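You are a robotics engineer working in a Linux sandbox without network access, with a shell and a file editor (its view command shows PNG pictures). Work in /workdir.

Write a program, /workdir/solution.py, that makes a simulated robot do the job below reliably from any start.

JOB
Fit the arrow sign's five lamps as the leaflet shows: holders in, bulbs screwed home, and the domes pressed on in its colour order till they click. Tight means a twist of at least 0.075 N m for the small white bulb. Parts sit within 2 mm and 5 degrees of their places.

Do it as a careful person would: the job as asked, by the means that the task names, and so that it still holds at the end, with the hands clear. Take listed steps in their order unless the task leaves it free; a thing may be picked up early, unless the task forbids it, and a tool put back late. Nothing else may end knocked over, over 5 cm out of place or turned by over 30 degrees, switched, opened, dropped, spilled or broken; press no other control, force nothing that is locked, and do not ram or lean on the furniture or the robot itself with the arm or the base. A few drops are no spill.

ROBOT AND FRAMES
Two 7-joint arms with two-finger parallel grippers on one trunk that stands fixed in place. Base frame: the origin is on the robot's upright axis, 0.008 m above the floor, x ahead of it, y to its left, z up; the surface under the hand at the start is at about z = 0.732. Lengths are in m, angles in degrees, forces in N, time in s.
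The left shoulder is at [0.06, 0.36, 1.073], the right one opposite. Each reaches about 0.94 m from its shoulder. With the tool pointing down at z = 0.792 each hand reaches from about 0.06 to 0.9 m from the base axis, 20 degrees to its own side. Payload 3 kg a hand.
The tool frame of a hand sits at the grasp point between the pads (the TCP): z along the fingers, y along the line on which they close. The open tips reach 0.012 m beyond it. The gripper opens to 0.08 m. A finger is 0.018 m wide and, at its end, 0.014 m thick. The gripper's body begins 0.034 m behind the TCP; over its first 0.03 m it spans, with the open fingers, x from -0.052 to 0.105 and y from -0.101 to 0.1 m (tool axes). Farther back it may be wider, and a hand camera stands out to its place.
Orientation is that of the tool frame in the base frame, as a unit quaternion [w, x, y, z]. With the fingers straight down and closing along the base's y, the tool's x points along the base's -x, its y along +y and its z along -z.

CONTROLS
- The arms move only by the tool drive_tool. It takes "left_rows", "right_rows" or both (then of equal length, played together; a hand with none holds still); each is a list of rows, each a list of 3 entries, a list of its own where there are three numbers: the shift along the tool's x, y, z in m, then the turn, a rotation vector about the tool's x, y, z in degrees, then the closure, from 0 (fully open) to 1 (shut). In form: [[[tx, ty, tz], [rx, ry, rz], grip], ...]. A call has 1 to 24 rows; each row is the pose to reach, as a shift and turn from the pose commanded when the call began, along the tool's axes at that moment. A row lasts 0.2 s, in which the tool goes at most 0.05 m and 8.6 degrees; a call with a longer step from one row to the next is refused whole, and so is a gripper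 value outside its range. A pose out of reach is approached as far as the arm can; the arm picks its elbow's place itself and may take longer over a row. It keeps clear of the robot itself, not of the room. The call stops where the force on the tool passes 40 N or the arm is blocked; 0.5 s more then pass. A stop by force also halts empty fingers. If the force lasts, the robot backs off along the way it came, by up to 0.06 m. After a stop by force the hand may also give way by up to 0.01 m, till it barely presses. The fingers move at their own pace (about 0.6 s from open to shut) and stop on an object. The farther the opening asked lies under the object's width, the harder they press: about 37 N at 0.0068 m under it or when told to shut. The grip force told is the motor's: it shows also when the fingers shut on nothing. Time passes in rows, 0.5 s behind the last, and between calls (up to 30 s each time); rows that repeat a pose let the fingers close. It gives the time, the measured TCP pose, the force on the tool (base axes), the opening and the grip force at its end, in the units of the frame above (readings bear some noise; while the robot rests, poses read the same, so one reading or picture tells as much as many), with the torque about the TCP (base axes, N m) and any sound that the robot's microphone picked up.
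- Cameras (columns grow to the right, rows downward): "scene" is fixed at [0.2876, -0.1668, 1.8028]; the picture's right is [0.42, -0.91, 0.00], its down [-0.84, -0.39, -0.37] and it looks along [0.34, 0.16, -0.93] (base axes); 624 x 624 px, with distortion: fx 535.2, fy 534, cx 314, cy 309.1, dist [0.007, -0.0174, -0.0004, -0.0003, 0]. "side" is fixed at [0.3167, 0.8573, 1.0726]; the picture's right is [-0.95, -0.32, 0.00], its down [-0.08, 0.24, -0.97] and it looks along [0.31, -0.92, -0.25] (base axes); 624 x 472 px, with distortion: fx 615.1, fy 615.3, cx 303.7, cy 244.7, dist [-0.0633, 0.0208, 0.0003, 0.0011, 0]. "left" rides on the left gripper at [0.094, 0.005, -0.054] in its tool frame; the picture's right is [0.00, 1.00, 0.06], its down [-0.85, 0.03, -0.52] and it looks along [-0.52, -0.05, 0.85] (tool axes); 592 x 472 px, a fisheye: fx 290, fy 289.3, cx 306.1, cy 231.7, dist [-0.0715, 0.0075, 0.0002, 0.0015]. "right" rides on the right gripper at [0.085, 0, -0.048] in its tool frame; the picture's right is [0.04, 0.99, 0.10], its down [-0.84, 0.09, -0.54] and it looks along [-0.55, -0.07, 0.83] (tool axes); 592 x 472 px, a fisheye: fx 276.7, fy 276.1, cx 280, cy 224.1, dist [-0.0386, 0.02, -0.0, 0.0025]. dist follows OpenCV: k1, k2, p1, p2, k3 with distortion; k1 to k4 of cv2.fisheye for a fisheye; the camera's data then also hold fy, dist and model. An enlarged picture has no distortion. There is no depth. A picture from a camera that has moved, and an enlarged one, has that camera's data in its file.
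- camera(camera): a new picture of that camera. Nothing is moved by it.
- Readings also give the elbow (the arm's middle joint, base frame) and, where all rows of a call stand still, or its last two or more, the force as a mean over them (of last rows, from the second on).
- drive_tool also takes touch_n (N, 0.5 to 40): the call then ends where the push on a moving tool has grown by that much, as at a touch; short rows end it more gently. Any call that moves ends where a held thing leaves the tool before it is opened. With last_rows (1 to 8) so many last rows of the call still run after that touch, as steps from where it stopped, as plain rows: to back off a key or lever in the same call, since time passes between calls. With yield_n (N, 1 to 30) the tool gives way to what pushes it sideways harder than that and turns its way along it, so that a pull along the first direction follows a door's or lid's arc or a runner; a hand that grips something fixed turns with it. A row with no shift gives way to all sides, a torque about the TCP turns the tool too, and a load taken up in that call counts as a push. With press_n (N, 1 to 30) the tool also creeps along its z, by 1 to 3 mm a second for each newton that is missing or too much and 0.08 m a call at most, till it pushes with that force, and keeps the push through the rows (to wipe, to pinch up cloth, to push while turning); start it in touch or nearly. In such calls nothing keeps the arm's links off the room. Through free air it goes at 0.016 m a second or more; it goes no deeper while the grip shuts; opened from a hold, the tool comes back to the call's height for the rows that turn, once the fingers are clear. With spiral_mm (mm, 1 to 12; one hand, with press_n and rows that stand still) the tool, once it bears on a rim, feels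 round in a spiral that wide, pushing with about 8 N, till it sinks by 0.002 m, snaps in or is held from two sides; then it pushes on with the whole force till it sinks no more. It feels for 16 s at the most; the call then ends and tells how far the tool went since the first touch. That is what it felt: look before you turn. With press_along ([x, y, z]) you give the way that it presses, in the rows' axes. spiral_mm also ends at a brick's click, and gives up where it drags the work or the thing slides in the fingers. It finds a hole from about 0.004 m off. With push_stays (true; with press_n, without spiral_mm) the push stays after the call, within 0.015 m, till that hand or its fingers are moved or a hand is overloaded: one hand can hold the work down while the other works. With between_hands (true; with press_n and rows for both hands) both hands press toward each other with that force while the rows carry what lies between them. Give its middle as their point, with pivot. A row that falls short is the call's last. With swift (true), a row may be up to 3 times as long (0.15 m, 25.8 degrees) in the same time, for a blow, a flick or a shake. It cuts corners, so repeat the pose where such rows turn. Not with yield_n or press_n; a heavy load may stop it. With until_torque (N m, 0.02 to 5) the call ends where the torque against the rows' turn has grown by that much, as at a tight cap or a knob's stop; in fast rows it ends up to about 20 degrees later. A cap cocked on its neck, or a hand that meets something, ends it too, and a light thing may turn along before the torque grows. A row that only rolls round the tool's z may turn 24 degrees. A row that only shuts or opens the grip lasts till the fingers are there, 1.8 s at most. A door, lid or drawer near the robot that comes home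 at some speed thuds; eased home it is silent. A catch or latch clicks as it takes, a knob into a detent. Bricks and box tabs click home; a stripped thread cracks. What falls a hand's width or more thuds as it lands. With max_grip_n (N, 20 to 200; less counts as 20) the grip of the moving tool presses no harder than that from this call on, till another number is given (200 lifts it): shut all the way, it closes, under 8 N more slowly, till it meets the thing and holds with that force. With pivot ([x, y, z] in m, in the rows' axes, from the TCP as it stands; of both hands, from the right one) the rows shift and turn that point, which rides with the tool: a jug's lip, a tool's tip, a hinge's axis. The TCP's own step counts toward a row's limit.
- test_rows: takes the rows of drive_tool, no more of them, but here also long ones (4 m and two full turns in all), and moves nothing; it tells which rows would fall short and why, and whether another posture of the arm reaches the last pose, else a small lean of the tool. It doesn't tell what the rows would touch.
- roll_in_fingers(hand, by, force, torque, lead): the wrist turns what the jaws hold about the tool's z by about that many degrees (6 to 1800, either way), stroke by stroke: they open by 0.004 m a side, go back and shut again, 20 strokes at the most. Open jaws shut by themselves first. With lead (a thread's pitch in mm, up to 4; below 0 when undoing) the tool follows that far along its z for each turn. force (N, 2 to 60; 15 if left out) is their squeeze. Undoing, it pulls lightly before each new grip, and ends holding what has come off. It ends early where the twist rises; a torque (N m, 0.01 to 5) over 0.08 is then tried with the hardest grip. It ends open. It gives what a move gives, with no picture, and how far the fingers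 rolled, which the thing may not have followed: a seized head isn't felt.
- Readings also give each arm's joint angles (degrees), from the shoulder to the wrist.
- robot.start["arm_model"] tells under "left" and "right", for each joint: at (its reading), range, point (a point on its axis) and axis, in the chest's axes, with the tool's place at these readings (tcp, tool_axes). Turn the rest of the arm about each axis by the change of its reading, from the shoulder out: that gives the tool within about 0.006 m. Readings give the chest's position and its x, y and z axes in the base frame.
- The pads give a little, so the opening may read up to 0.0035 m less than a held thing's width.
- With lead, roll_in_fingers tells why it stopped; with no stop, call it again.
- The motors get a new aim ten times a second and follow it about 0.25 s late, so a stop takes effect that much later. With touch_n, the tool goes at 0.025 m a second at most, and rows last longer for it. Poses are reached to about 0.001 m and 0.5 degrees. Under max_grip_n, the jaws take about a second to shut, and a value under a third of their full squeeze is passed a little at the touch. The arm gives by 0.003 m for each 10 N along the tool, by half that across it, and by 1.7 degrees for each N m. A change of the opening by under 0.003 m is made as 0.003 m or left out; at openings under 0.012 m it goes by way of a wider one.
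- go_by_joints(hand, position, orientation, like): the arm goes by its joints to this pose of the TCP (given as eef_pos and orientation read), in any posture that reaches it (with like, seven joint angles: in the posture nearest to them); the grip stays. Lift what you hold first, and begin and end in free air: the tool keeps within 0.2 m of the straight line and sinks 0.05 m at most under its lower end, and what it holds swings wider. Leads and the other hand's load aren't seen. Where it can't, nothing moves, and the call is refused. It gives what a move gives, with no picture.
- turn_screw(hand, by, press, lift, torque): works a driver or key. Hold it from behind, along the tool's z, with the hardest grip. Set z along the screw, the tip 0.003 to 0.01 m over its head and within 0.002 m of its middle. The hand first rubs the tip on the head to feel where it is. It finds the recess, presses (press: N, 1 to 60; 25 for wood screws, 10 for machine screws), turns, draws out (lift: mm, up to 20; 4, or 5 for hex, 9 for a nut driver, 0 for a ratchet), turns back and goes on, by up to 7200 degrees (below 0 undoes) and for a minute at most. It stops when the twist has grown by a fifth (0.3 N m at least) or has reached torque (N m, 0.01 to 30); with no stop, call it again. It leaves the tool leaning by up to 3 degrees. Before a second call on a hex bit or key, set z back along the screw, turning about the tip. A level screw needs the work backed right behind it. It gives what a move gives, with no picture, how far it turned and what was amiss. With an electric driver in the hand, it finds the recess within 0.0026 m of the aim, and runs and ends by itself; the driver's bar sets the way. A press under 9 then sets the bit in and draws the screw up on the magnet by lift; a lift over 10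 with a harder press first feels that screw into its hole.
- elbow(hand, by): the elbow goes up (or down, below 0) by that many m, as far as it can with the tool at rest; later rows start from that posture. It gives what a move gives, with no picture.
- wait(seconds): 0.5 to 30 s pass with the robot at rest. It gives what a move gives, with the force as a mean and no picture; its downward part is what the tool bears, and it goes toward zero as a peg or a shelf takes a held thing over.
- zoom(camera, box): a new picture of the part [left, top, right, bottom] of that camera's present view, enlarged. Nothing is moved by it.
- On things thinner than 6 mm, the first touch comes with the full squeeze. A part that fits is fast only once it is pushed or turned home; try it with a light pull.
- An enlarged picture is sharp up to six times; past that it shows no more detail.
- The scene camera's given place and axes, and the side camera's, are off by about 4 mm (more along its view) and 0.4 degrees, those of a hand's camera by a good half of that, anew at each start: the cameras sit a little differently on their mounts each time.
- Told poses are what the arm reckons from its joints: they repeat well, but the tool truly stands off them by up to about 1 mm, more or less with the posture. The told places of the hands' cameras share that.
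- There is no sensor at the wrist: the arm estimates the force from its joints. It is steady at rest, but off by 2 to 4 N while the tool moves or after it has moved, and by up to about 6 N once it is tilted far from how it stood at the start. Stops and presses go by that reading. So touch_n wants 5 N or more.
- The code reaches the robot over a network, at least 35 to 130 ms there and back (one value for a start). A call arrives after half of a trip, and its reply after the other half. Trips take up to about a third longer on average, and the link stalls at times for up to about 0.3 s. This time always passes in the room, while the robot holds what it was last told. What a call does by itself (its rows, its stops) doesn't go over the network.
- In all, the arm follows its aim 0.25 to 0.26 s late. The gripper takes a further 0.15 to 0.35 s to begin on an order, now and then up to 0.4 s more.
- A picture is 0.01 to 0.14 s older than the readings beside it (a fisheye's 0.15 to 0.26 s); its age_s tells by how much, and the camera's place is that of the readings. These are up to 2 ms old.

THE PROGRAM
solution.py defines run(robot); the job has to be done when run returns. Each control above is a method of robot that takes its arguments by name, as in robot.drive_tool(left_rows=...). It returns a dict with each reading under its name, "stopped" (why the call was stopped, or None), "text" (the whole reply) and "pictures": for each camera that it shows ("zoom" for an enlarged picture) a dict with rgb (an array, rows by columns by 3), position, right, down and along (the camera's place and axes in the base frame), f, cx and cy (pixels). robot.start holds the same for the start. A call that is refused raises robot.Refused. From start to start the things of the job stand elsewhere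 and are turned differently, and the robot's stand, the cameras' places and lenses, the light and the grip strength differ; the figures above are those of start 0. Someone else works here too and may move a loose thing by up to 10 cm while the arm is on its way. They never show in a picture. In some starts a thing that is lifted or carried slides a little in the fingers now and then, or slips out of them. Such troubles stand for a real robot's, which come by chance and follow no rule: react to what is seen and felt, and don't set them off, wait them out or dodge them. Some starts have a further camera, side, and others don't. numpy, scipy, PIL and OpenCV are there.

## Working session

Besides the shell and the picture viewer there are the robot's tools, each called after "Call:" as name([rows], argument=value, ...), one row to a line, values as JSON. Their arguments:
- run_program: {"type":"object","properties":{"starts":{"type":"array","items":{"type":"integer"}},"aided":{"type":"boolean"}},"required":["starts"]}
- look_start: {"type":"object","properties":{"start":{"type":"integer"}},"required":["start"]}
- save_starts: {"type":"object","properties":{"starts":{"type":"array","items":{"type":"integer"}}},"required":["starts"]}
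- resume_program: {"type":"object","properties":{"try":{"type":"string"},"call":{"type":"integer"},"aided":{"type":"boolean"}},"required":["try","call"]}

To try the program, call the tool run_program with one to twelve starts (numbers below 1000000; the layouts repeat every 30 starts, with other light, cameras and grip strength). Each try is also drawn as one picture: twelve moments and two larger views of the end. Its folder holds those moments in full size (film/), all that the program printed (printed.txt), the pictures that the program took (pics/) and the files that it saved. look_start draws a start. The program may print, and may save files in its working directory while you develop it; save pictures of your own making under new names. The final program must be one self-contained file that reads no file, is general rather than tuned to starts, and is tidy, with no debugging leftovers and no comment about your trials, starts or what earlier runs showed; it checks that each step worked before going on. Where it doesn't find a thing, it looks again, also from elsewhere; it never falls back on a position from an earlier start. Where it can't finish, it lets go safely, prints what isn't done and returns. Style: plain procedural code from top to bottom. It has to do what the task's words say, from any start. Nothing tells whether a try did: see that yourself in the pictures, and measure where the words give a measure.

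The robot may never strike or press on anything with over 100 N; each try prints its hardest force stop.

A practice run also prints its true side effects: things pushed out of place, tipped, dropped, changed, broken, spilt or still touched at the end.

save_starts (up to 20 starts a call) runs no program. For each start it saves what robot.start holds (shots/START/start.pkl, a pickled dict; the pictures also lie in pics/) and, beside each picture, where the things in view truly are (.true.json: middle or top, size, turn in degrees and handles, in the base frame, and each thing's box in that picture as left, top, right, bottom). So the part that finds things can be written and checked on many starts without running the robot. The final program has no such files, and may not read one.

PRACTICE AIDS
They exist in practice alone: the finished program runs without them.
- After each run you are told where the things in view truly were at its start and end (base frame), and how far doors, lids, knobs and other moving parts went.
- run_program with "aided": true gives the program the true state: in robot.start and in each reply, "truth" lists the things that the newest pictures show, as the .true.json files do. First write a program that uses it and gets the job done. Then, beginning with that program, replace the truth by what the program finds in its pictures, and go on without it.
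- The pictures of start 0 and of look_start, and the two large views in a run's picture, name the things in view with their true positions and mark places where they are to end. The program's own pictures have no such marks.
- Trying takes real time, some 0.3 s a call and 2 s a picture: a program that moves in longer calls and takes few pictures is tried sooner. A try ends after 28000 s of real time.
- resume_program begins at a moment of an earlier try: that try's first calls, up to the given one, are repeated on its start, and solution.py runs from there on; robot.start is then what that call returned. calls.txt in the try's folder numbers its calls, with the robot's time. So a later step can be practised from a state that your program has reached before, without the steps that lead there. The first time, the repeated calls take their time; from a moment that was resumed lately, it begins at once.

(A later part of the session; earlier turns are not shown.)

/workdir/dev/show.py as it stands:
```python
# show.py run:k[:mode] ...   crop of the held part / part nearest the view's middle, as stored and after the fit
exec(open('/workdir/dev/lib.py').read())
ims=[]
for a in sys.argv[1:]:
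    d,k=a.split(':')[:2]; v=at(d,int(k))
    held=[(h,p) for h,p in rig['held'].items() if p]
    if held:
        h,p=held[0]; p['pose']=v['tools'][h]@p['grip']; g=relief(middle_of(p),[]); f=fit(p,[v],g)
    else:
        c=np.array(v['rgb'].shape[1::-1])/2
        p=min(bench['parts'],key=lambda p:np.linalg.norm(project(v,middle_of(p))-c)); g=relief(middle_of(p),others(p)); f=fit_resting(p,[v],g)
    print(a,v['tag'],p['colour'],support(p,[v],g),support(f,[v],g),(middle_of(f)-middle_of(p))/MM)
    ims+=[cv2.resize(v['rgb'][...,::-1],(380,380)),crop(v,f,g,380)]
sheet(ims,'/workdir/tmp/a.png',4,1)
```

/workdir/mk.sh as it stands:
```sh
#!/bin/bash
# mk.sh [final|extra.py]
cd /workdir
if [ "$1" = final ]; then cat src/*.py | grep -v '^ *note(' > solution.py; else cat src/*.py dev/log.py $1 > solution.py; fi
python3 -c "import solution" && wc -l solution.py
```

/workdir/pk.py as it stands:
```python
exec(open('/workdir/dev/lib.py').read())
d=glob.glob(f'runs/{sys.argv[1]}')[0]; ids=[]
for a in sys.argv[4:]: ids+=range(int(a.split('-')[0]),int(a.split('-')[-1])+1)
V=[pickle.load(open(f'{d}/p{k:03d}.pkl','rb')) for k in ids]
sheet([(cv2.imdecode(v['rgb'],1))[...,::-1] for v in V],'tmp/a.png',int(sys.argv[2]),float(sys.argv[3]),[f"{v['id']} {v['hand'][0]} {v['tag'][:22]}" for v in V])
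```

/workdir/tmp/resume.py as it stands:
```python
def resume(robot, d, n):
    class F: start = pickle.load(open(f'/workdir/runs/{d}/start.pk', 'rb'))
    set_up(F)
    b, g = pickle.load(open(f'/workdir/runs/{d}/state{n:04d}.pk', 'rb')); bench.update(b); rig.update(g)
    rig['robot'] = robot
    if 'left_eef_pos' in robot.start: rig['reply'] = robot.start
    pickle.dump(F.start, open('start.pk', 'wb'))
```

Call:
resume_program(try="016_start28", call=336, aided=true)

```text
start 28: the program ran to its end; ended at 857 s after 39 calls; force stops 0; side effects: none; picture: runs/020_start28/film.png
truly, at the start (base frame, m): black lamp holder middle [0.479, 0.108, 0.764], turned -163.0 degrees; black lamp holder middle [0.592, 0.297, 0.756], turned 109.0 degrees; black lamp holder middle [0.745, 0.266, 0.764], turned -81.0 degrees; black lamp holder middle [0.706, 0.287, 0.764], turned -13.0 degrees; black lamp holder middle [0.813, -0.05, 0.764], turned -142.0 degrees; small white bulb middle [0.766, 0.192, 0.76], turned -41.0 degrees; yellow lamp dome middle [0.742, -0.164, 0.777], turned 173.0 degrees; small white bulb middle [0.818, 0.167, 0.76], turned 7.0 degrees; red lamp dome middle [0.639, -0.476, 0.777], turned -11.0 degrees; small white bulb middle [0.697, 0.122, 0.77], turned -40.0 degrees; blue lamp dome middle [0.574, -0.442, 0.777], turned 148.0 degrees; small white bulb middle [0.758, 0.069, 0.76], turned 13.0 degrees; yellow lamp dome middle [0.744, -0.223, 0.777], turned 90.0 degrees; small white bulb middle [0.767, 0.016, 0.76], turned 10.0 degrees; green lamp dome middle [0.797, -0.463, 0.777], turned 138.0 degrees; arrow sign body middle [0.612, -0.108, 0.763], turned -83.0 degrees
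truly, at the end (base frame, m): black lamp holder middle [0.617, -0.16, 0.776], turned -84.0 degrees; black lamp holder middle [0.6, -0.011, 0.776], turned -173.0 degrees; black lamp holder middle [0.591, 0.062, 0.776], turned -83.0 degrees; black lamp holder middle [0.609, -0.086, 0.776], turned 6.0 degrees; black lamp holder middle [0.627, -0.234, 0.776], turned -173.0 degrees; small white bulb middle [0.6, -0.011, 0.799], turned 105.0 degrees; yellow lamp dome middle [0.742, -0.165, 0.777], turned 173.0 degrees; small white bulb middle [0.609, -0.086, 0.799], turned 110.0 degrees; red lamp dome middle [0.639, -0.476, 0.777], turned -11.0 degrees; small white bulb middle [0.591, 0.062, 0.799], turned 114.0 degrees; blue lamp dome middle [0.574, -0.443, 0.777], turned 148.0 degrees; small white bulb middle [0.758, 0.069, 0.76], turned 13.0 degrees; yellow lamp dome middle [0.744, -0.224, 0.777], turned 90.0 degrees; small white bulb middle [0.419, -0.011, 0.751], turned -95.0 degrees; green lamp dome middle [0.797, -0.463, 0.777], turned 138.0 degrees; arrow sign body middle [0.611, -0.108, 0.763], turned -83.0 degrees
```

```bash
cd /workdir; d=$(ls -d runs/*_start28 | tail -1); echo $d; cut -c1-170 $d/notes.txt | head -40; grep -A2 "come_down: left white push" $d/moves.txt | cut -c1-200
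```

```text
runs/020_start28
#0 p0 come_down left white push 10.03 at [736.   20.6 776. ] w 0.0 0.0 yaw -80.02 [0. 0. 0.]
#6 p2 forget come_down white [766.2  16.7 760.2] err [-0.8  1.7  0.2] tilt 90/90
#9 p2 come_down: left white push 10.02 at [736.2  21.2 776.2] w 0.0 0.0 yaw -80.43 [0. 0. 0.]
#11 p2 push_clear: [27.   4.5 35.6]
#14 p3 come_down left white push 10.5 at [747.4  21.6 776.1] w 0.0 0.0 yaw -79.97 [0. 0. 0.]
#18 p5 forget come_down white [777.2  18.4 760.2] err [-0.8  1.4  0.2] tilt 90/90
#21 p5 come_down: left white push 10.48 at [747.2  22.9 776.2] w 0.0 0.0 yaw -80.43 [0. 0. 0.]
#23 p5 push_clear: [15.7  2.7 33.8]
#26 p6 come_down left white carry 7.31 at [786.2  18.5 764.8] w 42.23 53.23 yaw 0.3 [  0.1 -10.    0. ]
#30 p8 forget come_down white [782.4  18.3 760. ] err [-1.6  0.3 -0. ] tilt 90/90
#33 p8 come_down: left white carry 7.3 at [785.7  18.3 764.6] w 42.23 53.23 yaw -1.41 [ -0.2 -10.    0. ]
#33 p8 close_on err [-1.6  0.3 -0. ] tilt 90/90
#35 p8 pick_up: got 41.4
#35 p8 set_down left
#9 p2 come_down: left white push 10.02 at [736.2  21.2 776.2] w 0.0 0.0 yaw -80.43 [0. 0. 0.]
[10] t=801.5 l {'touch_n': 8} p=[0.7636, 0.0259, 0.7819] F=[0.5, 1.6, -0.3] w=0.0 g=29.5 q=[21, 66, 7, 57, -8, 57, -52] stopped in row 15 (left hand): the force on the tool changed by as much as was a
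[11] t=803.8 l  p=[0.7626, 0.0254, 0.8117] F=[0.6, 0.1, -2.2] w=0.0 g=29.4 q=[21, 62, 7, 59, -8, 58, -52]
--
#21 p5 come_down: left white push 10.48 at [747.2  22.9 776.2] w 0.0 0.0 yaw -80.43 [0. 0. 0.]
[22] t=824.8 l {'touch_n': 8} p=[0.7631, 0.0256, 0.7802] F=[1.1, -0.4, -0.7] w=0.0 g=30.0 q=[21, 67, 8, 56, -9, 58, -52] stopped in row 10 (left hand): the force on the tool changed by as much as was 
[23] t=827.0 l  p=[0.7625, 0.0255, 0.8094] F=[0.4, -0.7, -0.8] w=0.0 g=29.6 q=[21, 63, 8, 58, -9, 59, -51]
```

```bash
cd /workdir && ./mk.sh && cp -r src bak/src_021
du -sh runs; df -h /workdir | tail -1
```

```text
1681 solution.py
2.3G	runs
/dev/vda        252G  3.9G   78G   5% /
```

Call:
run_program(starts=[1,2,14,25,15,24,4,6], aided=true)

```text
start 1: the program ran to its end; ended at 766 s after 377 calls; force stops 18, the hardest at 326 N; side effects: arrow bulb is still touched; picture: runs/021_start1/film.png
truly, at the start (base frame, m): black lamp holder middle [0.592, 0.272, 0.755], turned -93.0 degrees; black lamp holder middle [0.511, 0.054, 0.741], turned -159.0 degrees; black lamp holder middle [0.846, 0.191, 0.755], turned -77.0 degrees; black lamp holder middle [0.814, 0.286, 0.755], turned -39.0 degrees; black lamp holder middle [0.791, -0.255, 0.755], turned -110.0 degrees; small white bulb middle [0.783, 0.316, 0.741], turned 78.0 degrees; yellow lamp dome middle [0.818, -0.081, 0.768], turned 142.0 degrees; small white bulb middle [0.837, 0.232, 0.75], turned -27.0 degrees; red lamp dome middle [0.685, -0.516, 0.759], turned -45.0 degrees; small white bulb middle [0.828, 0.037, 0.75], turned -74.0 degrees; blue lamp dome middle [0.73, -0.29, 0.768], turned -118.0 degrees; small white bulb middle [0.777, -0.13, 0.75], turned 123.0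 degrees; yellow lamp dome middle [0.561, -0.463, 0.764], turned -113.0 degrees; small white bulb middle [0.787, -0.182, 0.75], turned 89.0 degrees; green lamp dome middle [0.717, -0.365, 0.768], turned -82.0 degrees; arrow sign body middle [0.641, -0.072, 0.754], turned -96.0 degrees
truly, at the end (base frame, m): black lamp holder middle [0.658, 0.099, 0.767], turned -94.0 degrees; black lamp holder middle [0.636, -0.124, 0.767], turned -6.0 degrees; black lamp holder middle [0.629, -0.198, 0.767], turned 173.0 degrees; black lamp holder middle [0.644, -0.05, 0.767], turned -6.0 degrees; black lamp holder middle [0.651, 0.024, 0.767], turned -94.0 degrees; small white bulb middle [0.468, 0.004, 0.832], turned -173.0 degrees; yellow lamp dome middle [0.819, -0.081, 0.768], turned 142.0 degrees; small white bulb middle [0.837, 0.232, 0.75], turned -27.0 degrees; red lamp dome middle [0.685, -0.516, 0.759], turned -45.0 degrees; small white bulb middle [0.828, 0.037, 0.75], turned -74.0 degrees; blue lamp dome middle [0.73, -0.29, 0.768], turned -118.0 degrees; small white bulb middle [0.658, 0.099, 0.789], turned -128.0 degrees; yellow lamp dome middle [0.561, -0.463, 0.764], turned -112.0 degrees; small white bulb middle [0.651, 0.024, 0.789], turned -128.0 degrees; green lamp dome middle [0.718, -0.365, 0.768], turned -82.0 degrees; arrow sign body middle [0.641, -0.072, 0.754], turned -96.0 degrees
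s swung too far in the right hand
Lamp 3: the right hand stopped: stopped in row 18 (right hand): the force on the tool passed its limit at 249 N (the readings are from after the stop); the commanded pose is now the measured one
Lamp 3: the right hand stopped: stopped in row 4 (right hand): the force on the tool passed its limit at 251 N (the readings are from after the stop); the commanded pose is now the measured one
Lamp 3: the right hand stopped: stopped in row 4 (right hand): the force on the tool passed its limit at 253 N (the readings are from after the stop); the commanded pose is now the measured one
Lamp 3: the right hand stopped: stopped in row 4 (right hand): the force on the tool passed its limit at 239 N (the readings are from after the stop); the commanded pose is now the measured one
Lamp 3: the right hand stopped: stopped in row 4 (right hand): the force on the tool passed its limit at 248 N (the readings are from after the stop); the commanded pose is now the measured one
Lamp 3: the right hand stopped: stopped in row 4 (right hand): the force on the tool passed its limit at 326 N (the readings are from after the stop); the commanded pose is now the measured one
Lamp 3: the right hand stopped: stopped in row 4 (right hand): the force on the tool passed its limit at 203 N (the readings are from after the stop); the commanded pose is now the measured one
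Lamp 3: the right hand stopped: stopped in row 4 (right hand): the force on the tool passed its limit at 284 N (the readings are from after the stop); the commanded pose is now the measured one
Lamp 3: the right hand stopped: stopped in row 1 (right hand): the force on the tool passed its limit at 40 N (the readings are from after the stop); the commanded pose is now the measured one
Lamp 3: the right hand stopped: stopped in row 4 (right hand): the force on the tool passed its limit at 229 N (the readings are from after the stop); the commanded pose is now the measured one
Lamp 3: the right hand stopped: stopped in row 4 (right hand): the force on the tool passed its limit at 225 N (the readings are from after the stop); the commanded pose is now the measured one
While withdrawing: the right hand stopped: stopped in row 4 (right hand): the force on the tool passed its limit at 181 N (the readings are from after the stop); the commanded pose is now the measured one
Not done: the bulb of lamp 3 could not be fitted; still to fit: bulb 3, bulb 4, bulb 5, dome 1, dome 2, dome 3, dome 4, dome 5

start 2: the program ran to its end; ended at 1167 s after 550 calls; force stops 1, the hardest at 40 N; side effects: none; picture: runs/021_start2/film.png
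truly, at the start (base frame, m): black lamp holder middle [0.525, 0.318, 0.767], turned -53.0 degrees; black lamp holder middle [0.464, -0.047, 0.758], turned -166.0 degrees; black lamp holder middle [0.675, 0.348, 0.758], turned 47.0 degrees; black lamp holder middle [0.826, 0.18, 0.767], turned -140.0 degrees; black lamp holder middle [0.698, -0.243, 0.767], turned -45.0 degrees; small white bulb middle [0.831, 0.316, 0.758], turned 49.0 degrees; yellow lamp dome middle [0.727, -0.092, 0.78], turned 117.0 degrees; small white bulb middle [0.728, 0.37, 0.754], turned 139.0 degrees; red lamp dome middle [0.434, -0.333, 0.771], turned 162.0 degrees; small white bulb middle [0.779, -0.024, 0.762], turned 164.0 degrees; green lamp dome middle [0.628, -0.457, 0.775], turned 100.0 degrees; small white bulb middle [0.777, 0.07, 0.762], turned -59.0 degrees; yellow lamp dome middle [0.555, -0.4, 0.78], turned 7.0 degrees; small white bulb middle [0.781, -0.126, 0.762], turned -136.0 degrees; blue lamp dome middle [0.769, -0.238, 0.78], turned 19.0 degrees; arrow sign body middle [0.594, -0.05, 0.766], turned -96.0 degrees
truly, at the end (base frame, m): black lamp holder middle [0.596, -0.028, 0.779], turned -5.0 degrees; black lamp holder middle [0.611, 0.118, 0.779], turned -95.0 degrees; black lamp holder middle [0.604, 0.045, 0.779], turned 86.0 degrees; black lamp holder middle [0.582, -0.174, 0.779], turned -95.0 degrees; black lamp holder middle [0.589, -0.101, 0.779], turned -95.0 degrees; small white bulb middle [0.604, 0.045, 0.801], turned 85.0 degrees; yellow lamp dome middle [0.611, 0.118, 0.801], turned 57.0 degrees; small white bulb middle [0.611, 0.118, 0.801], turned -156.0 degrees; red lamp dome middle [0.604, 0.045, 0.801], turned 138.0 degrees; small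 white bulb middle [0.582, -0.174, 0.801], turned 91.0 degrees; green lamp dome middle [0.596, -0.028, 0.801], turned 64.0 degrees; small white bulb middle [0.596, -0.028, 0.801], turned 115.0 degrees; yellow lamp dome middle [0.589, -0.101, 0.801], turned -17.0 degrees; small white bulb middle [0.589, -0.101, 0.801], turned 61.0 degrees; blue lamp dome middle [0.582, -0.174, 0.801], turned -4.0 degrees; green t-shirt middle [0.538, -0.597, 0.775], its own corners (two of the hem, then the upper outer ends) [[0.459, -0.594, 0.745], [0.531, -0.593, 0.745], [0.577, -0.7, 0.744], [0.491, -0.516, 0.744]], the middle of its top edge [0.619, -0.628, 0.748], 21% lying open
All five lamps are fitted.

start 14: the program ran to its end; ended at 1393 s after 645 calls; force stops 0; side effects: none; picture: runs/021_start14/film.png
truly, at the start (base frame, m): black lamp holder middle [0.475, -0.053, 0.753], turned 25.0 degrees; black lamp holder middle [0.502, 0.205, 0.753], turned 31.0 degrees; black lamp holder middle [0.773, 0.17, 0.749], turned -147.0 degrees; black lamp holder middle [0.829, 0.047, 0.761], turned -168.0 degrees; black lamp holder middle [0.779, -0.388, 0.761], turned -118.0 degrees; small white bulb middle [0.827, 0.148, 0.751], turned 125.0 degrees; yellow lamp dome middle [0.462, -0.483, 0.774], turned 3.0 degrees; small white bulb middle [0.713, 0.041, 0.757], turned 173.0 degrees; red lamp dome middle [0.534, -0.599, 0.765], turned -83.0 degrees; small white bulb middle [0.76, -0.121, 0.757], turned -42.0 degrees; blue lamp dome middle [0.684, -0.39, 0.774], turned 113.0 degrees; small white bulb middle [0.825, -0.032, 0.757], turned 25.0 degrees; yellow lamp dome middle [0.657, -0.596, 0.77], turned 143.0 degrees; small white bulb middle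 [0.7, -0.081, 0.757], turned -34.0 degrees; green lamp dome middle [0.747, -0.292, 0.774], turned 32.0 degrees; arrow sign body middle [0.59, -0.202, 0.76], turned -96.0 degrees
truly, at the end (base frame, m): black lamp holder middle [0.608, -0.038, 0.773], turned -4.0 degrees; black lamp holder middle [0.6, -0.109, 0.773], turned -5.0 degrees; black lamp holder middle [0.579, -0.321, 0.773], turned -96.0 degrees; black lamp holder middle [0.586, -0.25, 0.773], turned 84.0 degrees; black lamp holder middle [0.593, -0.179, 0.773], turned -94.0 degrees; small white bulb middle [0.6, -0.109, 0.794], turned 104.0 degrees; yellow lamp dome middle [0.607, -0.038, 0.794], turned -13.0 degrees; small white bulb middle [0.608, -0.038, 0.794], turned 135.0 degrees; red lamp dome middle [0.6, -0.109, 0.794], turned -93.0 degrees; small white bulb middle [0.593, -0.179, 0.794], turned 159.0 degrees; blue lamp dome middle [0.593, -0.179, 0.794], turned 87.0 degrees; small white bulb middle [0.586, -0.25, 0.794], turned 157.0 degrees; yellow lamp dome middle [0.586, -0.25, 0.794], turned 128.0 degrees; small white bulb middle [0.579, -0.321, 0.794], turned 157.0 degrees; green lamp dome middle [0.579, -0.321, 0.794], turned -2.0 degrees; arrow sign body middle [0.591, -0.201, 0.76], turned -96.0 degrees
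Lamp 1: the right hand stopped: stopped in row 12 (right hand): the force on the tool changed by as much as was asked; the commanded pose now lies on the row's line, as far along as the tool got
Lamp 5: the right hand stopped: stopped in row 12 (right hand): the force on the tool changed by as much as was asked; the commanded pose now lies on the row's line, as far along as the tool got
Lamp 5: the right hand stopped: stopped in row 11 (right hand): the force on the tool changed by as much as was asked; the commanded pose now lies on the row's line, as far along as the tool got
Lamp 5: the right hand stopped: stopped in row 11 (right hand): the force on the tool changed by as much as was asked; the commanded pose now lies on the row's line, as far along as the tool got
All five lamps are fitted.

start 25: the program ran to its end; ended at 1258 s after 590 calls; force stops 0; side effects: none; picture: runs/021_start25/film.png
truly, at the start (base frame, m): black lamp holder middle [0.539, 0.178, 0.759], turned -65.0 degrees; black lamp holder middle [0.584, 0.171, 0.759], turned -30.0 degrees; black lamp holder middle [0.687, 0.148, 0.759], turned 100.0 degrees; black lamp holder middle [0.825, 0.166, 0.759], turned -118.0 degrees; black lamp holder middle [0.77, -0.03, 0.759], turned 154.0 degrees; small white bulb middle [0.783, 0.08, 0.755], turned 10.0 degrees; yellow lamp dome middle [0.726, -0.207, 0.772], turned -53.0 degrees; small white bulb middle [0.807, 0.212, 0.754], turned 81.0 degrees; red lamp dome middle [0.575, -0.535, 0.763], turned 6.0 degrees; small white bulb middle [0.808, -0.198, 0.755], turned 14.0 degrees; blue lamp dome middle [0.528, -0.434, 0.772], turned 135.0 degrees; small white bulb middle [0.777, -0.259, 0.755], turned -168.0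 degrees; yellow lamp dome middle [0.7, -0.336, 0.772], turned 12.0 degrees; small white bulb middle [0.801, 0.032, 0.755], turned 122.0 degrees; green lamp dome middle [0.714, -0.471, 0.772], turned 163.0 degrees; arrow sign body middle [0.595, -0.133, 0.759], turned -95.0 degrees
truly, at the end (base frame, m): black lamp holder middle [0.611, 0.03, 0.771], turned -5.0 degrees; black lamp holder middle [0.604, -0.041, 0.771], turned -95.0 degrees; black lamp holder middle [0.597, -0.113, 0.771], turned 176.0 degrees; black lamp holder middle [0.584, -0.255, 0.771], turned 174.0 degrees; black lamp holder middle [0.59, -0.184, 0.771], turned 84.0 degrees; small white bulb middle [0.597, -0.113, 0.793], turned 79.0 degrees; yellow lamp dome middle [0.591, -0.184, 0.793], turned 44.0 degrees; small white bulb middle [0.604, -0.041, 0.793], turned 107.0 degrees; red lamp dome middle [0.604, -0.042, 0.793], turned -51.0 degrees; small white bulb middle [0.584, -0.255, 0.793], turned 131.0 degrees; blue lamp dome middle [0.597, -0.113, 0.793], turned 121.0 degrees; small white bulb middle [0.59, -0.184, 0.793], turned 76.0 degrees; yellow lamp dome middle [0.611, 0.03, 0.793], turned -15.0 degrees; small white bulb middle [0.611, 0.03, 0.793], turned 77.0 degrees; green lamp dome middle [0.584, -0.255, 0.793], turned 136.0 degrees; green t-shirt middle [0.54, -0.681, 0.769], its own corners (two of the hem, then the upper outer ends) [[0.461, -0.679, 0.738], [0.534, -0.677, 0.738], [0.58, -0.784, 0.737], [0.493, -0.6, 0.737]], the middle of its top edge [0.622, -0.712, 0.741], 21% lying open
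Lamp 1: the left hand closed to 0 mm on the holder
All five lamps are fitted.

start 15: the program ran to its end; ended at 1160 s after 534 calls; force stops 0; side effects: none; picture: runs/021_start15/film.png
truly, at the start (base frame, m): black lamp holder middle [0.504, 0.214, 0.755], turned -53.0 degrees; black lamp holder middle [0.462, 0.057, 0.742], turned -23.0 degrees; black lamp holder middle [0.689, 0.386, 0.746], turned 15.0 degrees; black lamp holder middle [0.633, 0.27, 0.755], turned 84.0 degrees; black lamp holder middle [0.821, -0.237, 0.755], turned 67.0 degrees; small white bulb middle [0.814, 0.239, 0.75], turned 105.0 degrees; yellow lamp dome middle [0.8, -0.34, 0.767], turned 65.0 degrees; small white bulb middle [0.807, 0.32, 0.75], turned -37.0 degrees; red lamp dome middle [0.543, -0.41, 0.764], turned 28.0 degrees; small white bulb middle [0.781, 0.182, 0.75], turned -125.0 degrees; blue lamp dome middle [0.811, -0.166, 0.767], turned -123.0 degrees; small white bulb middle [0.811, 0.086, 0.75], turned 130.0 degrees; yellow lamp dome middle [0.738, -0.366, 0.767], turned -112.0 degrees; small white bulb middle [0.726, -0.007, 0.75], turned -103.0 degrees; green lamp dome middle [0.756, -0.22, 0.767], turned 86.0 degrees; arrow sign body middle [0.614, -0.03, 0.754], turned -84.0 degrees
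truly, at the end (base frame, m): black lamp holder middle [0.604, 0.065, 0.767], turned 6.0 degrees; black lamp holder middle [0.629, -0.153, 0.767], turned -173.0 degrees; black lamp holder middle [0.596, 0.137, 0.767], turned 7.0 degrees; black lamp holder middle [0.612, -0.008, 0.767], turned 98.0 degrees; black lamp holder middle [0.621, -0.08, 0.767], turned 6.0 degrees; small white bulb middle [0.604, 0.065, 0.789], turned 2.0 degrees; yellow lamp dome middle [0.596, 0.137, 0.789], turned 27.0 degrees; small white bulb middle [0.612, -0.008, 0.789], turned 33.0 degrees; red lamp dome middle [0.604, 0.064, 0.789], turned -9.0 degrees; small white bulb middle [0.621, -0.08, 0.789], turned 32.0 degrees; blue lamp dome middle [0.612, -0.008, 0.789], turned -164.0 degrees; small white bulb middle [0.629, -0.153, 0.789], turned 7.0 degrees; yellow lamp dome middle [0.62, -0.08, 0.789], turned -127.0 degrees; small white bulb middle [0.596, 0.137, 0.789], turned 31.0 degrees; green lamp dome middle [0.629, -0.152, 0.789], turned 32.0 degrees; green t-shirt middle [0.674, -0.577, 0.763], its own corners (two of the hem, then the upper outer ends) [[0.596, -0.591, 0.733], [0.666, -0.574, 0.733], [0.734, -0.669, 0.733], [0.611, -0.507, 0.733]], the middle of its top edge [0.76, -0.59, 0.737], 21% lying open
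Lamp 2: the black holder is not where it was
All five lamps are fitted.

start 24: the program ran to its end; ended at 1222 s after 583 calls; force stops 0; side effects: none; picture: runs/021_start24/film.png
truly, at the start (base frame, m): black lamp holder middle [0.616, 0.176, 0.756], turned 33.0 degrees; black lamp holder middle [0.576, 0.165, 0.756], turned -55.0 degrees; black lamp holder middle [0.651, 0.105, 0.756], turned -87.0 degrees; black lamp holder middle [0.727, 0.23, 0.742], turned 145.0 degrees; black lamp holder middle [0.798, -0.4, 0.756], turned 148.0 degrees; small white bulb middle [0.784, 0.18, 0.751], turned 147.0 degrees; yellow lamp dome middle [0.684, -0.554, 0.769], turned 15.0 degrees; small white bulb middle [0.835, 0.047, 0.751], turned -12.0 degrees; red lamp dome middle [0.789, -0.174, 0.769], turned 50.0 degrees; small white bulb middle [0.793, -0.089, 0.751], turned 87.0 degrees; blue lamp dome middle [0.761, -0.329, 0.769], turned -24.0 degrees; small white bulb middle [0.725, -0.114, 0.751], turned 92.0 degrees; yellow lamp dome middle [0.615, -0.449, 0.769], turned 155.0 degrees; small white bulb middle [0.718, -0.21, 0.751], turned 147.0 degrees; green lamp dome middle [0.577, -0.546, 0.769], turned -43.0 degrees; arrow sign body middle [0.601, -0.188, 0.755], turned -92.0 degrees
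truly, at the end (base frame, m): black lamp holder middle [0.602, -0.166, 0.768], turned -91.0 degrees; black lamp holder middle [0.604, -0.09, 0.768], turned -91.0 degrees; black lamp holder middle [0.606, -0.015, 0.768], turned 0.0 degrees; black lamp holder middle [0.598, -0.316, 0.768], turned -89.0 degrees; black lamp holder middle [0.6, -0.241, 0.768], turned -180.0 degrees; small white bulb middle [0.606, -0.015, 0.791], turned 112.0 degrees; yellow lamp dome middle [0.6, -0.241, 0.79], turned -4.0 degrees; small white bulb middle [0.598, -0.316, 0.791], turned 114.0 degrees; red lamp dome middle [0.604, -0.09, 0.79], turned 33.0 degrees; small white bulb middle [0.604, -0.09, 0.791], turned 96.0 degrees; blue lamp dome middle [0.602, -0.166, 0.79], turned -66.0 degrees; small white bulb middle [0.6, -0.241, 0.791], turned 49.0 degrees; yellow lamp dome middle [0.606, -0.015, 0.79], turned 139.0 degrees; small white bulb middle [0.602, -0.166, 0.791], turned 144.0 degrees; green lamp dome middle [0.598, -0.316, 0.79], turned -58.0 degrees; arrow sign body middle [0.601, -0.188, 0.755], turned -91.0 degrees
Lamp 5: the right hand closed to 0 mm on the holder
Lamp 4: the white bulb is not where it was
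All five lamps are fitted.

start 4: the program ran to its end; ended at 1025 s after 481 calls; force stops 0; side effects: none; picture: runs/021_start4/film.png
truly, at the start (base frame, m): black lamp holder middle [0.568, 0.236, 0.762], turned -14.0 degrees; black lamp holder middle [0.452, 0.144, 0.754], turned 25.0 degrees; black lamp holder middle [0.734, 0.38, 0.754], turned -155.0 degrees; black lamp holder middle [0.613, 0.239, 0.762], turned -78.0 degrees; black lamp holder middle [0.789, 0.183, 0.762], turned -12.0 degrees; small white bulb middle [0.784, 0.314, 0.758], turned 67.0 degrees; yellow lamp dome middle [0.772, -0.205, 0.774], turned 172.0 degrees; small white bulb middle [0.735, 0.33, 0.758], turned 96.0 degrees; red lamp dome middle [0.733, -0.396, 0.772], turned -18.0 degrees; small white bulb middle [0.743, 0.184, 0.758], turned -41.0 degrees; green lamp dome middle [0.591, -0.371, 0.774], turned 8.0 degrees; small white bulb middle [0.784, 0.122, 0.758], turned -30.0 degrees; yellow lamp dome middle [0.555, -0.437, 0.766], turned 30.0 degrees; small white bulb middle [0.781, -0.069, 0.758], turned -131.0 degrees; blue lamp dome middle [0.768, -0.131, 0.774], turned 33.0 degrees; arrow sign body middle [0.588, -0.029, 0.761], turned -86.0 degrees
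truly, at the end (base frame, m): black lamp holder middle [0.578, 0.135, 0.773], turned 5.0 degrees; black lamp holder middle [0.583, 0.064, 0.773], turned -85.0 degrees; black lamp holder middle [0.592, -0.077, 0.773], turned -86.0 degrees; black lamp holder middle [0.587, -0.006, 0.773], turned 4.0 degrees; black lamp holder middle [0.596, -0.148, 0.773], turned 4.0 degrees; small white bulb middle [0.578, 0.135, 0.795], turned 94.0 degrees; yellow lamp dome middle [0.592, -0.077, 0.795], turned 123.0 degrees; small white bulb middle [0.587, -0.006, 0.795], turned 122.0 degrees; red lamp dome middle [0.583, 0.064, 0.795], turned -59.0 degrees; small white bulb middle [0.583, 0.064, 0.795], turned 63.0 degrees; green lamp dome middle [0.587, -0.007, 0.795], turned -28.0 degrees; small white bulb middle [0.596, -0.148, 0.795], turned 125.0 degrees; yellow lamp dome middle [0.578, 0.135, 0.795], turned 8.0 degrees; small white bulb middle [0.592, -0.077, 0.795], turned 121.0 degrees; blue lamp dome middle [0.596, -0.148, 0.795], turned -16.0 degrees; green t-shirt middle [0.619, -0.578, 0.771], its own corners (two of the hem, then the upper outer ends) [[0.54, -0.588, 0.741], [0.612, -0.575, 0.741], [0.674, -0.673, 0.74], [0.559, -0.505, 0.74]], the middle of its top edge [0.704, -0.596, 0.744], 21% lying open
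All five lamps are fitted.

start 6: the program ran to its end; ended at 1262 s after 567 calls; force stops 0; side effects: none; picture: runs/021_start6/film.png
truly, at the start (base frame, m): black lamp holder middle [0.542, 0.294, 0.756], turned 7.0 degrees; black lamp holder middle [0.533, 0.333, 0.756], turned -93.0 degrees; black lamp holder middle [0.793, 0.373, 0.756], turned 9.0 degrees; black lamp holder middle [0.794, 0.295, 0.756], turned -8.0 degrees; black lamp holder middle [0.764, 0.018, 0.756], turned 98.0 degrees; small white bulb middle [0.771, 0.34, 0.752], turned -53.0 degrees; yellow lamp dome middle [0.839, -0.305, 0.769], turned -169.0 degrees; small white bulb middle [0.623, 0.369, 0.746], turned 150.0 degrees; red lamp dome middle [0.827, -0.211, 0.769], turned 48.0 degrees; small white bulb middle [0.831, 0.1, 0.752], turned 63.0 degrees; blue lamp dome middle [0.77, -0.084, 0.769], turned 119.0 degrees; small white bulb middle [0.817, -0.047, 0.752], turned -85.0 degrees; yellow lamp dome middle [0.636, -0.429, 0.76], turned 164.0 degrees; small white bulb middle [0.829, -0.153, 0.752], turned 74.0 degrees; green lamp dome middle [0.571, -0.346, 0.769], turned -73.0 degrees; arrow sign body middle [0.634, -0.01, 0.755], turned -84.0 degrees
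truly, at the end (base frame, m): black lamp holder middle [0.624, 0.083, 0.768], turned 5.0 degrees; black lamp holder middle [0.617, 0.155, 0.768], turned -83.0 degrees; black lamp holder middle [0.639, -0.059, 0.768], turned 96.0 degrees; black lamp holder middle [0.632, 0.012, 0.768], turned 7.0 degrees; black lamp holder middle [0.647, -0.13, 0.768], turned -173.0 degrees; small white bulb middle [0.617, 0.155, 0.79], turned 1.0 degrees; yellow lamp dome middle [0.639, -0.059, 0.789], turned 145.0 degrees; small white bulb middle [0.632, 0.012, 0.79], turned -60.0 degrees; red lamp dome middle [0.624, 0.083, 0.789], turned 165.0 degrees; small white bulb middle [0.624, 0.083, 0.79], turned 6.0 degrees; blue lamp dome middle [0.632, 0.012, 0.789], turned -149.0 degrees; small white bulb middle [0.647, -0.13, 0.79], turned 1.0 degrees; yellow lamp dome middle [0.617, 0.155, 0.789], turned 94.0 degrees; small white bulb middle [0.639, -0.059, 0.79], turned 29.0 degrees; green lamp dome middle [0.647, -0.13, 0.789], turned -109.0 degrees; green t-shirt middle [0.691, -0.557, 0.765], its own corners (two of the hem, then the upper outer ends) [[0.613, -0.571, 0.735], [0.683, -0.554, 0.735], [0.751, -0.65, 0.734], [0.628, -0.487, 0.734]], the middle of its top edge [0.777, -0.571, 0.738], 21% lying open
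All five lamps are fitted.
```

```bash
cd /workdir; python3 dev/stats.py '021*'
```

```text
seat score             n=502 [0.61 0.74 0.84 0.93 0.98] | 021_start14 #82 p30 | 021_start15 #530 p137
seat offset            n=502 [0.   0.22 0.66 1.7  5.  ] | 021_start15 #425 p111 | 021_start1 #238 p68
holder dz              n= 40 [-0.8  -0.6  -0.35 -0.1   0.4 ] | 021_start2 #89 p32 | 021_start1 #118 p42
holder dxy             n= 40 [0.1  0.14 0.32 0.52 0.78] | 021_start15 #195 p59 | 021_start15 #130 p43
holder tilt            n= 40 [0.11 0.17 0.55 1.   1.48] | 021_start6 #93 p34 | 021_start24 #204 p58
holder sup             n= 40 [0.73 0.74 0.78 0.8  0.82] | 021_start2 #163 p52 | 021_start1 #65 p26
holder entered         n= 41 [-9.76 -9.56 -9.31 -8.55  0.25] | 021_start15 #148 p47 | 021_start15 #93 p33
bulb dz                n= 37 [-0.9  -0.48 -0.1   0.34  0.6 ] | 021_start2 #305 p82 | 021_start2 #413 p102
bulb dxy               n= 37 [0.   0.1  0.22 0.5  0.85] | 021_start2 #203 p62 | 021_start2 #413 p102
bulb tilt              n= 37 [0.1  0.26 0.49 0.86 1.11] | 021_start15 #406 p105 | 021_start4 #354 p92
bulb sup               n= 37 [0.8  0.82 0.85 0.89 0.9 ] | 021_start14 #430 p101 | 021_start24 #286 p76
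bulb entered           n= 37 [11.02 11.34 11.79 12.37 13.3 ] | 021_start2 #349 p90 | 021_start1 #243 p70
dome dz                n= 35 [-1.   -0.78  0.    0.5   0.8 ] | 021_start15 #530 p137 | 021_start25 #534 p129
dome dxy               n= 35 [0.   0.32 0.6  1.73 2.2 ] | 021_start6 #467 p114 | 021_start14 #641 p152
dome tilt              n= 35 [0.2  0.43 1.33 1.84 2.22] | 021_start24 #555 p135 | 021_start15 #434 p113
dome sup               n= 35 [0.61 0.75 0.83 0.88 0.93] | 021_start2 #522 p130 | 021_start15 #482 p125
dome entered           n= 36 [1.   1.12 1.5  2.01 5.21] | 021_start6 #533 p130 | 021_start2 #436 p108
rolled                 n= 37 [497.  511.  577.  690.2 832. ] | 021_start24 #281 p74 | 021_start1 #247 p70
held sup               n=182 [0.42 0.69 0.81 0.86 0.91] | 021_start1 #135 p46 | 021_start6 #183 p58
held tilt              n=182 [ 0.    0.2   0.8   3.08 25.9 ] | 021_start4 #151 p48 | 021_start24 #152 p48
real                   n=113 [ 194.   261.4  728.  1455.6 1672. ] | 021_start4 #43 p20 | 021_start14 #617 p146
spirals 18
021_start14 #211 p58 !! come_down RuntimeError("the right hand stopped: stopped in row 12 (right hand): the force on the tool changed by as much as wa
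021_start14 #439 p103 !! come_down RuntimeError("the right hand stopped: stopped in row 12 (right hand): the force on the tool changed by as much as w
021_start14 #450 p106 !! come_down RuntimeError("the right hand stopped: stopped in row 11 (right hand): the force on the tool changed by as much as w
021_start14 #462 p109 !! come_down RuntimeError("the right hand stopped: stopped in row 11 (right hand): the force on the tool changed by as much as w
021_start15 #72 p28 !! come_down RuntimeError('the black holder is not where it was')
021_start25 #52 p22 !! close_on RuntimeError('the left hand closed to 0 mm on the holder')
021_start24 #157 p48 !! close_on RuntimeError('the right hand closed to 0 mm on the holder')
021_start24 #361 p90 !! come_down RuntimeError('the white bulb is not where it was')
021_start1 #338 p90 !! hand_over RuntimeError('the bulb has swung too far in the right hand')
021_start1 #344 p90 !! set_down RuntimeError('the right hand stopped: stopped in row 18 (right hand): the force on the tool passed its limit at 249 N
021_start1 #347 p90 !! set_down RuntimeError('the right hand stopped: stopped in row 4 (right hand): the force on the tool passed its limit at 251 N (
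021_start1 #350 p90 !! set_down RuntimeError('the right hand stopped: stopped in row 4 (right hand): the force on the tool passed its limit at 253 N (
021_start1 #353 p90 !! set_down RuntimeError('the right hand stopped: stopped in row 4 (right hand): the force on the tool passed its limit at 239 N (
021_start1 #356 p90 !! set_down RuntimeError('the right hand stopped: stopped in row 4 (right hand): the force on the tool passed its limit at 248 N (
021_start1 #359 p90 !! set_down RuntimeError('the right hand stopped: stopped in row 4 (right hand): the force on the tool passed its limit at 326 N (
021_start1 #362 p90 !! set_down RuntimeError('the right hand stopped: stopped in row 4 (right hand): the force on the tool passed its limit at 203 N (
021_start1 #365 p90 !! set_down RuntimeError('the right hand stopped: stopped in row 4 (right hand): the force on the tool passed its limit at 284 N (
021_start1 #368 p90 !! set_down RuntimeError('the right hand stopped: stopped in row 1 (right hand): the force on the tool passed its limit at 40 N (t
021_start1 #371 p90 !! set_down RuntimeError('the right hand stopped: stopped in row 4 (right hand): the force on the tool passed its limit at 229 N (
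021_start1 #374 p90 !! set_down RuntimeError('the right hand stopped: stopped in row 4 (right hand): the force on the tool passed its limit at 225 N (
021_start1 #374 p90 !! fit_part LookupError('the bulb of lamp 3 could not be fitted')
021_start1 #377 p90 !! set_down RuntimeError('the right hand stopped: stopped in row 4 (right hand): the force on the tool passed its limit at 181 N (
```

```bash
cd /workdir && awk '/fit_part ======= white 2/,/^#347/' runs/021_start1/moves.txt | cut -c1-190 | tail -42; python3 pk.py 021_start1 4 0.6 86 87 88 89; ls runs/021_start1/film
```

```text
[319] t=668.6 l  p=[0.7822, 0.3157, 0.866] F=[-0.9, 1.1, 0.5] w=0.0415 g=20.1 q=[4, 45, -1, 82, 0, 53, -98]
#319 p86 pick_up: got 41.5
#319 p86 set_down left
[320] t=672.5 l  p=[0.4662, 0.0042, 0.7634] F=[-3.1, 0.8, -0.6] w=0.0415 g=20.2 q=[39, 32, 2, 127, -3, 22, -44]
[321] t=675.1 l {'touch_n': 6} p=[0.4664, 0.0045, 0.7462] F=[-2.4, 0.6, 1.4] w=0.0415 g=20.6 q=[39, 34, 2, 126, -3, 20, -43]
[322] t=676.3 l {'max_grip_n': 20} p=[0.4663, 0.0046, 0.7463] F=[-2.0, 0.3, 1.9] w=0.0515 g=0.1 q=[39, 34, 2, 126, -3, 20, -43]
[323] t=678.5 l  p=[0.4663, 0.005, 0.8665] F=[-0.2, -0.8, -0.8] w=0.0515 g=0.0 q=[37, 17, 4, 130, -2, 33, -44]
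#323 p86 come_down right white foot 1.25 at [450.7   3.7 746. ] w 13.3 24.3 yaw 3.34 [-0.   0.2  0. ]
[324] t=682.0 l  p=[0.5407, 0.424, 0.9521] F=[-0.4, 0.1, -0.3] w=0.0515 g=0.1 q=[10, -1, -17, 139, -1, 42, -52]
[325] t=685.0 r  p=[0.4504, 0.0037, 0.8609] F=[1.0, 0.4, -0.5] w=0.0335 g=0.1 q=[36, 18, 7, 131, -4, 32, 42]
[327] t=686.7 r  p=[0.4481, 0.0094, 0.8054] F=[0.5, -0.2, -0.2] w=0.0335 g=0.0 q=[35, 25, 7, 130, -7, 25, 37]
#328 p88 forget come_down white [463.7  12.4 742.5] err [0.7 1.4 1.5] tilt 90/77
[329] t=688.2 r  p=[0.4474, 0.0086, 0.7955] F=[-0.7, 0.0, -0.2] w=0.0335 g=0.0 q=[36, 27, 7, 129, -7, 24, 37]
[330] t=689.2 r {'max_grip_n': 20} p=[0.4475, 0.0086, 0.7955] F=[-0.7, 0.0, -0.1] w=0.0245 g=0.0 q=[36, 27, 7, 129, -7, 24, 37]
[331] t=692.0 r {'touch_n': 8} p=[0.4475, 0.0088, 0.7456] F=[0.5, 0.4, -0.5] w=0.0245 g=0.1 q=[37, 34, 5, 127, -9, 19, 38]
#331 p88 come_down: right white foot 1.21 at [447.7   8.9 745.5] w 13.3 24.3 yaw 12.14 [ 0. -0.  0.]
#331 p88 close_on err [0.7 1.4 1.5] tilt 90/77
[332] t=693.4 r {'max_grip_n': 25} p=[0.4474, 0.0087, 0.7455] F=[0.7, 0.4, -0.5] w=0.0118 g=20.1 q=[37, 34, 5, 127, -9, 19, 38]
[333] t=695.6 r  p=[0.4474, 0.0088, 0.8667] F=[0.3, 0.3, 0.0] w=0.0118 g=19.9 q=[34, 17, 9, 131, -5, 33, 35]
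#333 p88 pick_up: got 11.8
#333 p88 hand_over right
[334] t=699.9 r  p=[0.4603, -0.0, 0.8917] F=[1.9, 1.7, 0.8] w=0.0118 g=20.5 q=[-35, 40, 74, 142, 38, 2, -102]
[335] t=700.7 l {'max_grip_n': 20} p=[0.5406, 0.4237, 0.9519] F=[-1.7, -0.2, -1.1] w=0.0515 g=0.1 q=[10, -1, -17, 139, -1, 42, -52]
[336] t=704.6 l  p=[0.4597, 0.0565, 0.9443] F=[-4.6, -0.6, -1.3] w=0.0515 g=0.1 q=[34, 1, -3, 143, 79, 39, -126]
#338 p90 refit_held [ 4.3 -0.   3. ] [-57.3   0.    0. ]
#338 p90 refit_held: [ 2.5  0.1 10.1] [-55.4   0.2 -14.6] err [-0.1  2.1  0.8] tilt 31/33 0.86 0.91
#338 p90 !! hand_over RuntimeError('the bulb has swung too far in the right hand')
#338 p90 recover
[339] t=706.8 l  p=[0.4598, 0.0859, 0.9717] F=[-1.0, 1.8, -1.9] w=0.0515 g=0.0 q=[32, -5, -5, 146, 72, 42, -122]
[340] t=708.4 r  p=[0.4599, -0.0285, 0.9194] F=[2.4, 1.9, 0.4] w=0.0118 g=20.6 q=[-46, 35, 81, 145, 40, 8, -102]
#340 p90 set_down right
[341] t=711.7 l  p=[0.5415, 0.425, 0.9505] F=[-1.6, 0.7, 0.3] w=0.0515 g=0.1 q=[12, 0, -20, 138, 0, 42, -53]
[342] t=712.7 r  p=[0.4598, -0.0286, 0.9216] F=[0.8, 1.0, 0.8] w=0.0118 g=20.0 q=[-47, 34, 82, 145, 40, 8, -102]
[343] t=715.9 r {'position': [0.54, -0.36, 0.95], 'like': [0, 0, 0, 135, 0, 45, -45], 'orientation': [0.0, -0.38, 0.92, 0.0]} p=[0.54, -0.3604, 0.9513] F=[0.5, 1.2, 0.2] w=0.0118 g=19.8 q=[-
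[344] t=720.0 r  p=[0.4672, -0.0027, 0.8178] F=[5.1, 3.0, 0.9] w=0.0118 g=20.0 q=[0, 34, 26, 132, 105, 56, -167] stops so far: 1, the hardest at 249 N stopped in row 18 (right hand): the for
#344 p90 !! set_down RuntimeError('the right hand stopped: stopped in row 18 (right hand): the force on the tool passed its limit at 249 N (the readings are from after the stop); the command
#344 p90 recover
[345] t=721.6 l  p=[0.5415, 0.4251, 0.9906] F=[-1.8, -0.2, -2.9] w=0.0515 g=0.1 q=[12, -4, -19, 136, -2, 48, -52] stops so far: 1, the hardest at 249 N
[346] t=723.4 r  p=[0.4656, -0.0413, 0.8667] F=[3.6, 2.3, 1.7] w=0.0118 g=19.9 q=[-4, 24, 25, 138, 101, 60, -162] stops so far: 1, the hardest at 249 N
#346 p90 set_down right
[347] t=724.8 r  p=[0.467, -0.0041, 0.8162] F=[5.3, -2.2, -2.2] w=0.0118 g=19.9 q=[0, 34, 25, 132, 105, 55, -167] stops so far: 2, the hardest at 251 N stopped in row 4 (right hand): the for
#347 p90 !! set_down RuntimeError('the right hand stopped: stopped in row 4 (right hand): the force on the tool passed its limit at 251 N (the readings are from after the stop); the commande
00_0s.png
01_25s.png
02_81s.png
03_104s.png
04_133s.png
05_168s.png
06_223s.png
07_278s.png
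08_344s.png
09_477s.png
10_643s.png
11_766s.png
```

View /workdir/tmp/a.png

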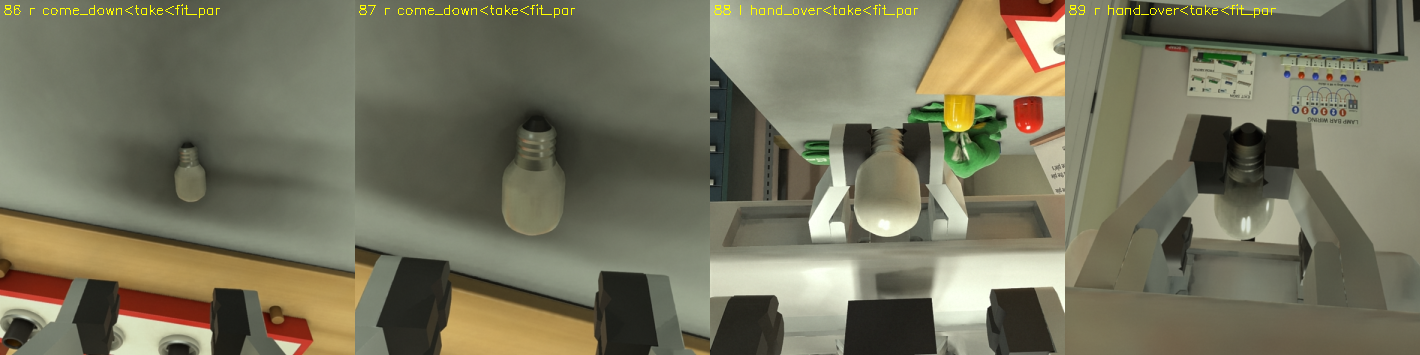

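```bash
cd /workdir && grep -B8 '!! come_down' runs/021_start14/moves.txt | grep -v "max_grip\|!!" | grep "come_down\|touch_n" | cut -c1-170; grep "^#47[0-9]\|^#46[0-9]\|^#22[0-9]\|^#21[0-9]" runs/021_start14/notes.txt | grep -v '!!' | cut -c1-170; python3 dev/show.py 021_start14:57 021_start14:102 021_start14:105 021_start14:108
```

```text
#208 p58 forget come_down white [699.9 -81.7 756.9] err [-0.1 -0.7 -0.1] tilt 90/90
[211] t=391.7 r {'touch_n': 8} p=[0.6914, -0.0948, 0.7713] F=[-0.5, -2.4, -0.8] w=0.0179 g=0.1 q=[35, 49, -13, 93, 16, 40, -42] stopped in row 12 (right hand): the force 
#436 p103 forget come_down white [700.5 -81.9 756.9] err [ 0.5 -0.9 -0.1] tilt 90/90
[439] t=987.5 r {'touch_n': 8} p=[0.6971, -0.0798, 0.7711] F=[2.1, -3.0, -2.4] w=0.0449 g=0.0 q=[10, 51, 16, 89, -19, 42, -121] stopped in row 12 (right hand): the force 
#443 p104 come_down right white carry 11.26 at [697.8 -80.4 762. ] w 40.16 45.16 yaw -24.12 [ 8.2 18.3 -0. ]
#447 p106 forget come_down white [700.6 -81.4 757. ] err [ 0.6 -0.4 -0. ] tilt 90/90
[450] t=1008.8 r {'touch_n': 8} p=[0.6989, -0.0805, 0.767] F=[-0.1, -2.4, -2.7] w=0.0449 g=0.1 q=[24, 59, -5, 71, 20, 66, 35] stopped in row 11 (right hand): the force on
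#454 p107 come_down right white carry 12.23 at [697.7 -80.3 762. ] w 40.16 45.16 yaw 155.62 [ 8.3 18.2 -0. ]
#459 p109 forget come_down white [700.9 -82.  757. ] err [ 0.9 -1.   0. ] tilt 90/90
[462] t=1031.2 r {'touch_n': 8} p=[0.6986, -0.0811, 0.7642] F=[-1.0, -2.8, -0.6] w=0.0449 g=0.0 q=[5, 62, 22, 70, -7, 65, -134] stopped in row 11 (right hand): the force 
#211 p58 recover
#215 p59 come_down left white carry 5.15 at [712.3  40.4 760.3] w 40.16 51.16 yaw -5.87 [ 0. -0.  0.]
#220 p61 forget come_down white [713.3  40.6 756.8] err [ 0.3 -0.4 -0.2] tilt 90/90
#223 p61 come_down: left white carry 5.15 at [713.3  40.6 760.8] w 40.16 51.16 yaw -6.81 [-0.  0.  0.]
#223 p61 close_on err [ 0.3 -0.4 -0.2] tilt 90/90
#225 p61 pick_up: got 39.5
#225 p61 set_down left
#229 p61 come_down right white foot 1.25 at [443.5  -6.9 752.4] w 12.73 23.73 yaw 173.15 [ 0.   0.3 -0. ]
#462 p109 recover
#467 p110 come_down right white carry 12.26 at [696.5 -79.9 760.9] w 40.16 45.16 yaw 155.93 [ 0. -0.  0.]
#471 p112 forget come_down white [700.9 -81.9 756.8] err [ 0.9 -0.9 -0.2] tilt 90/90
#474 p112 come_down: right white carry 9.74 at [697.2 -80.5 760.8] w 40.16 47.16 yaw 158.93 [ 0. -0.  0.]
#474 p112 close_on err [ 0.9 -0.9 -0.2] tilt 90/90
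#476 p112 pick_up: got 39.1
#476 p112 set_down right
021_start14:57 come_down<take<fit_part white 0.8821691188340195 0.8932989855095337 [0.06 0.75 0.04]
021_start14:102 come_down<take<fit_part white 0.8088238536247275 0.8252748702676647 [ 0.14 -0.04  0.03]
021_start14:105 come_down<take<fit_part white 0.8967594000822395 0.9024911152737727 [ 0.03 -0.55  0.01]
021_start14:108 come_down<take<fit_part white 0.7656363527263739 0.7498770482604229 [-0.26  0.71  0.02]
```

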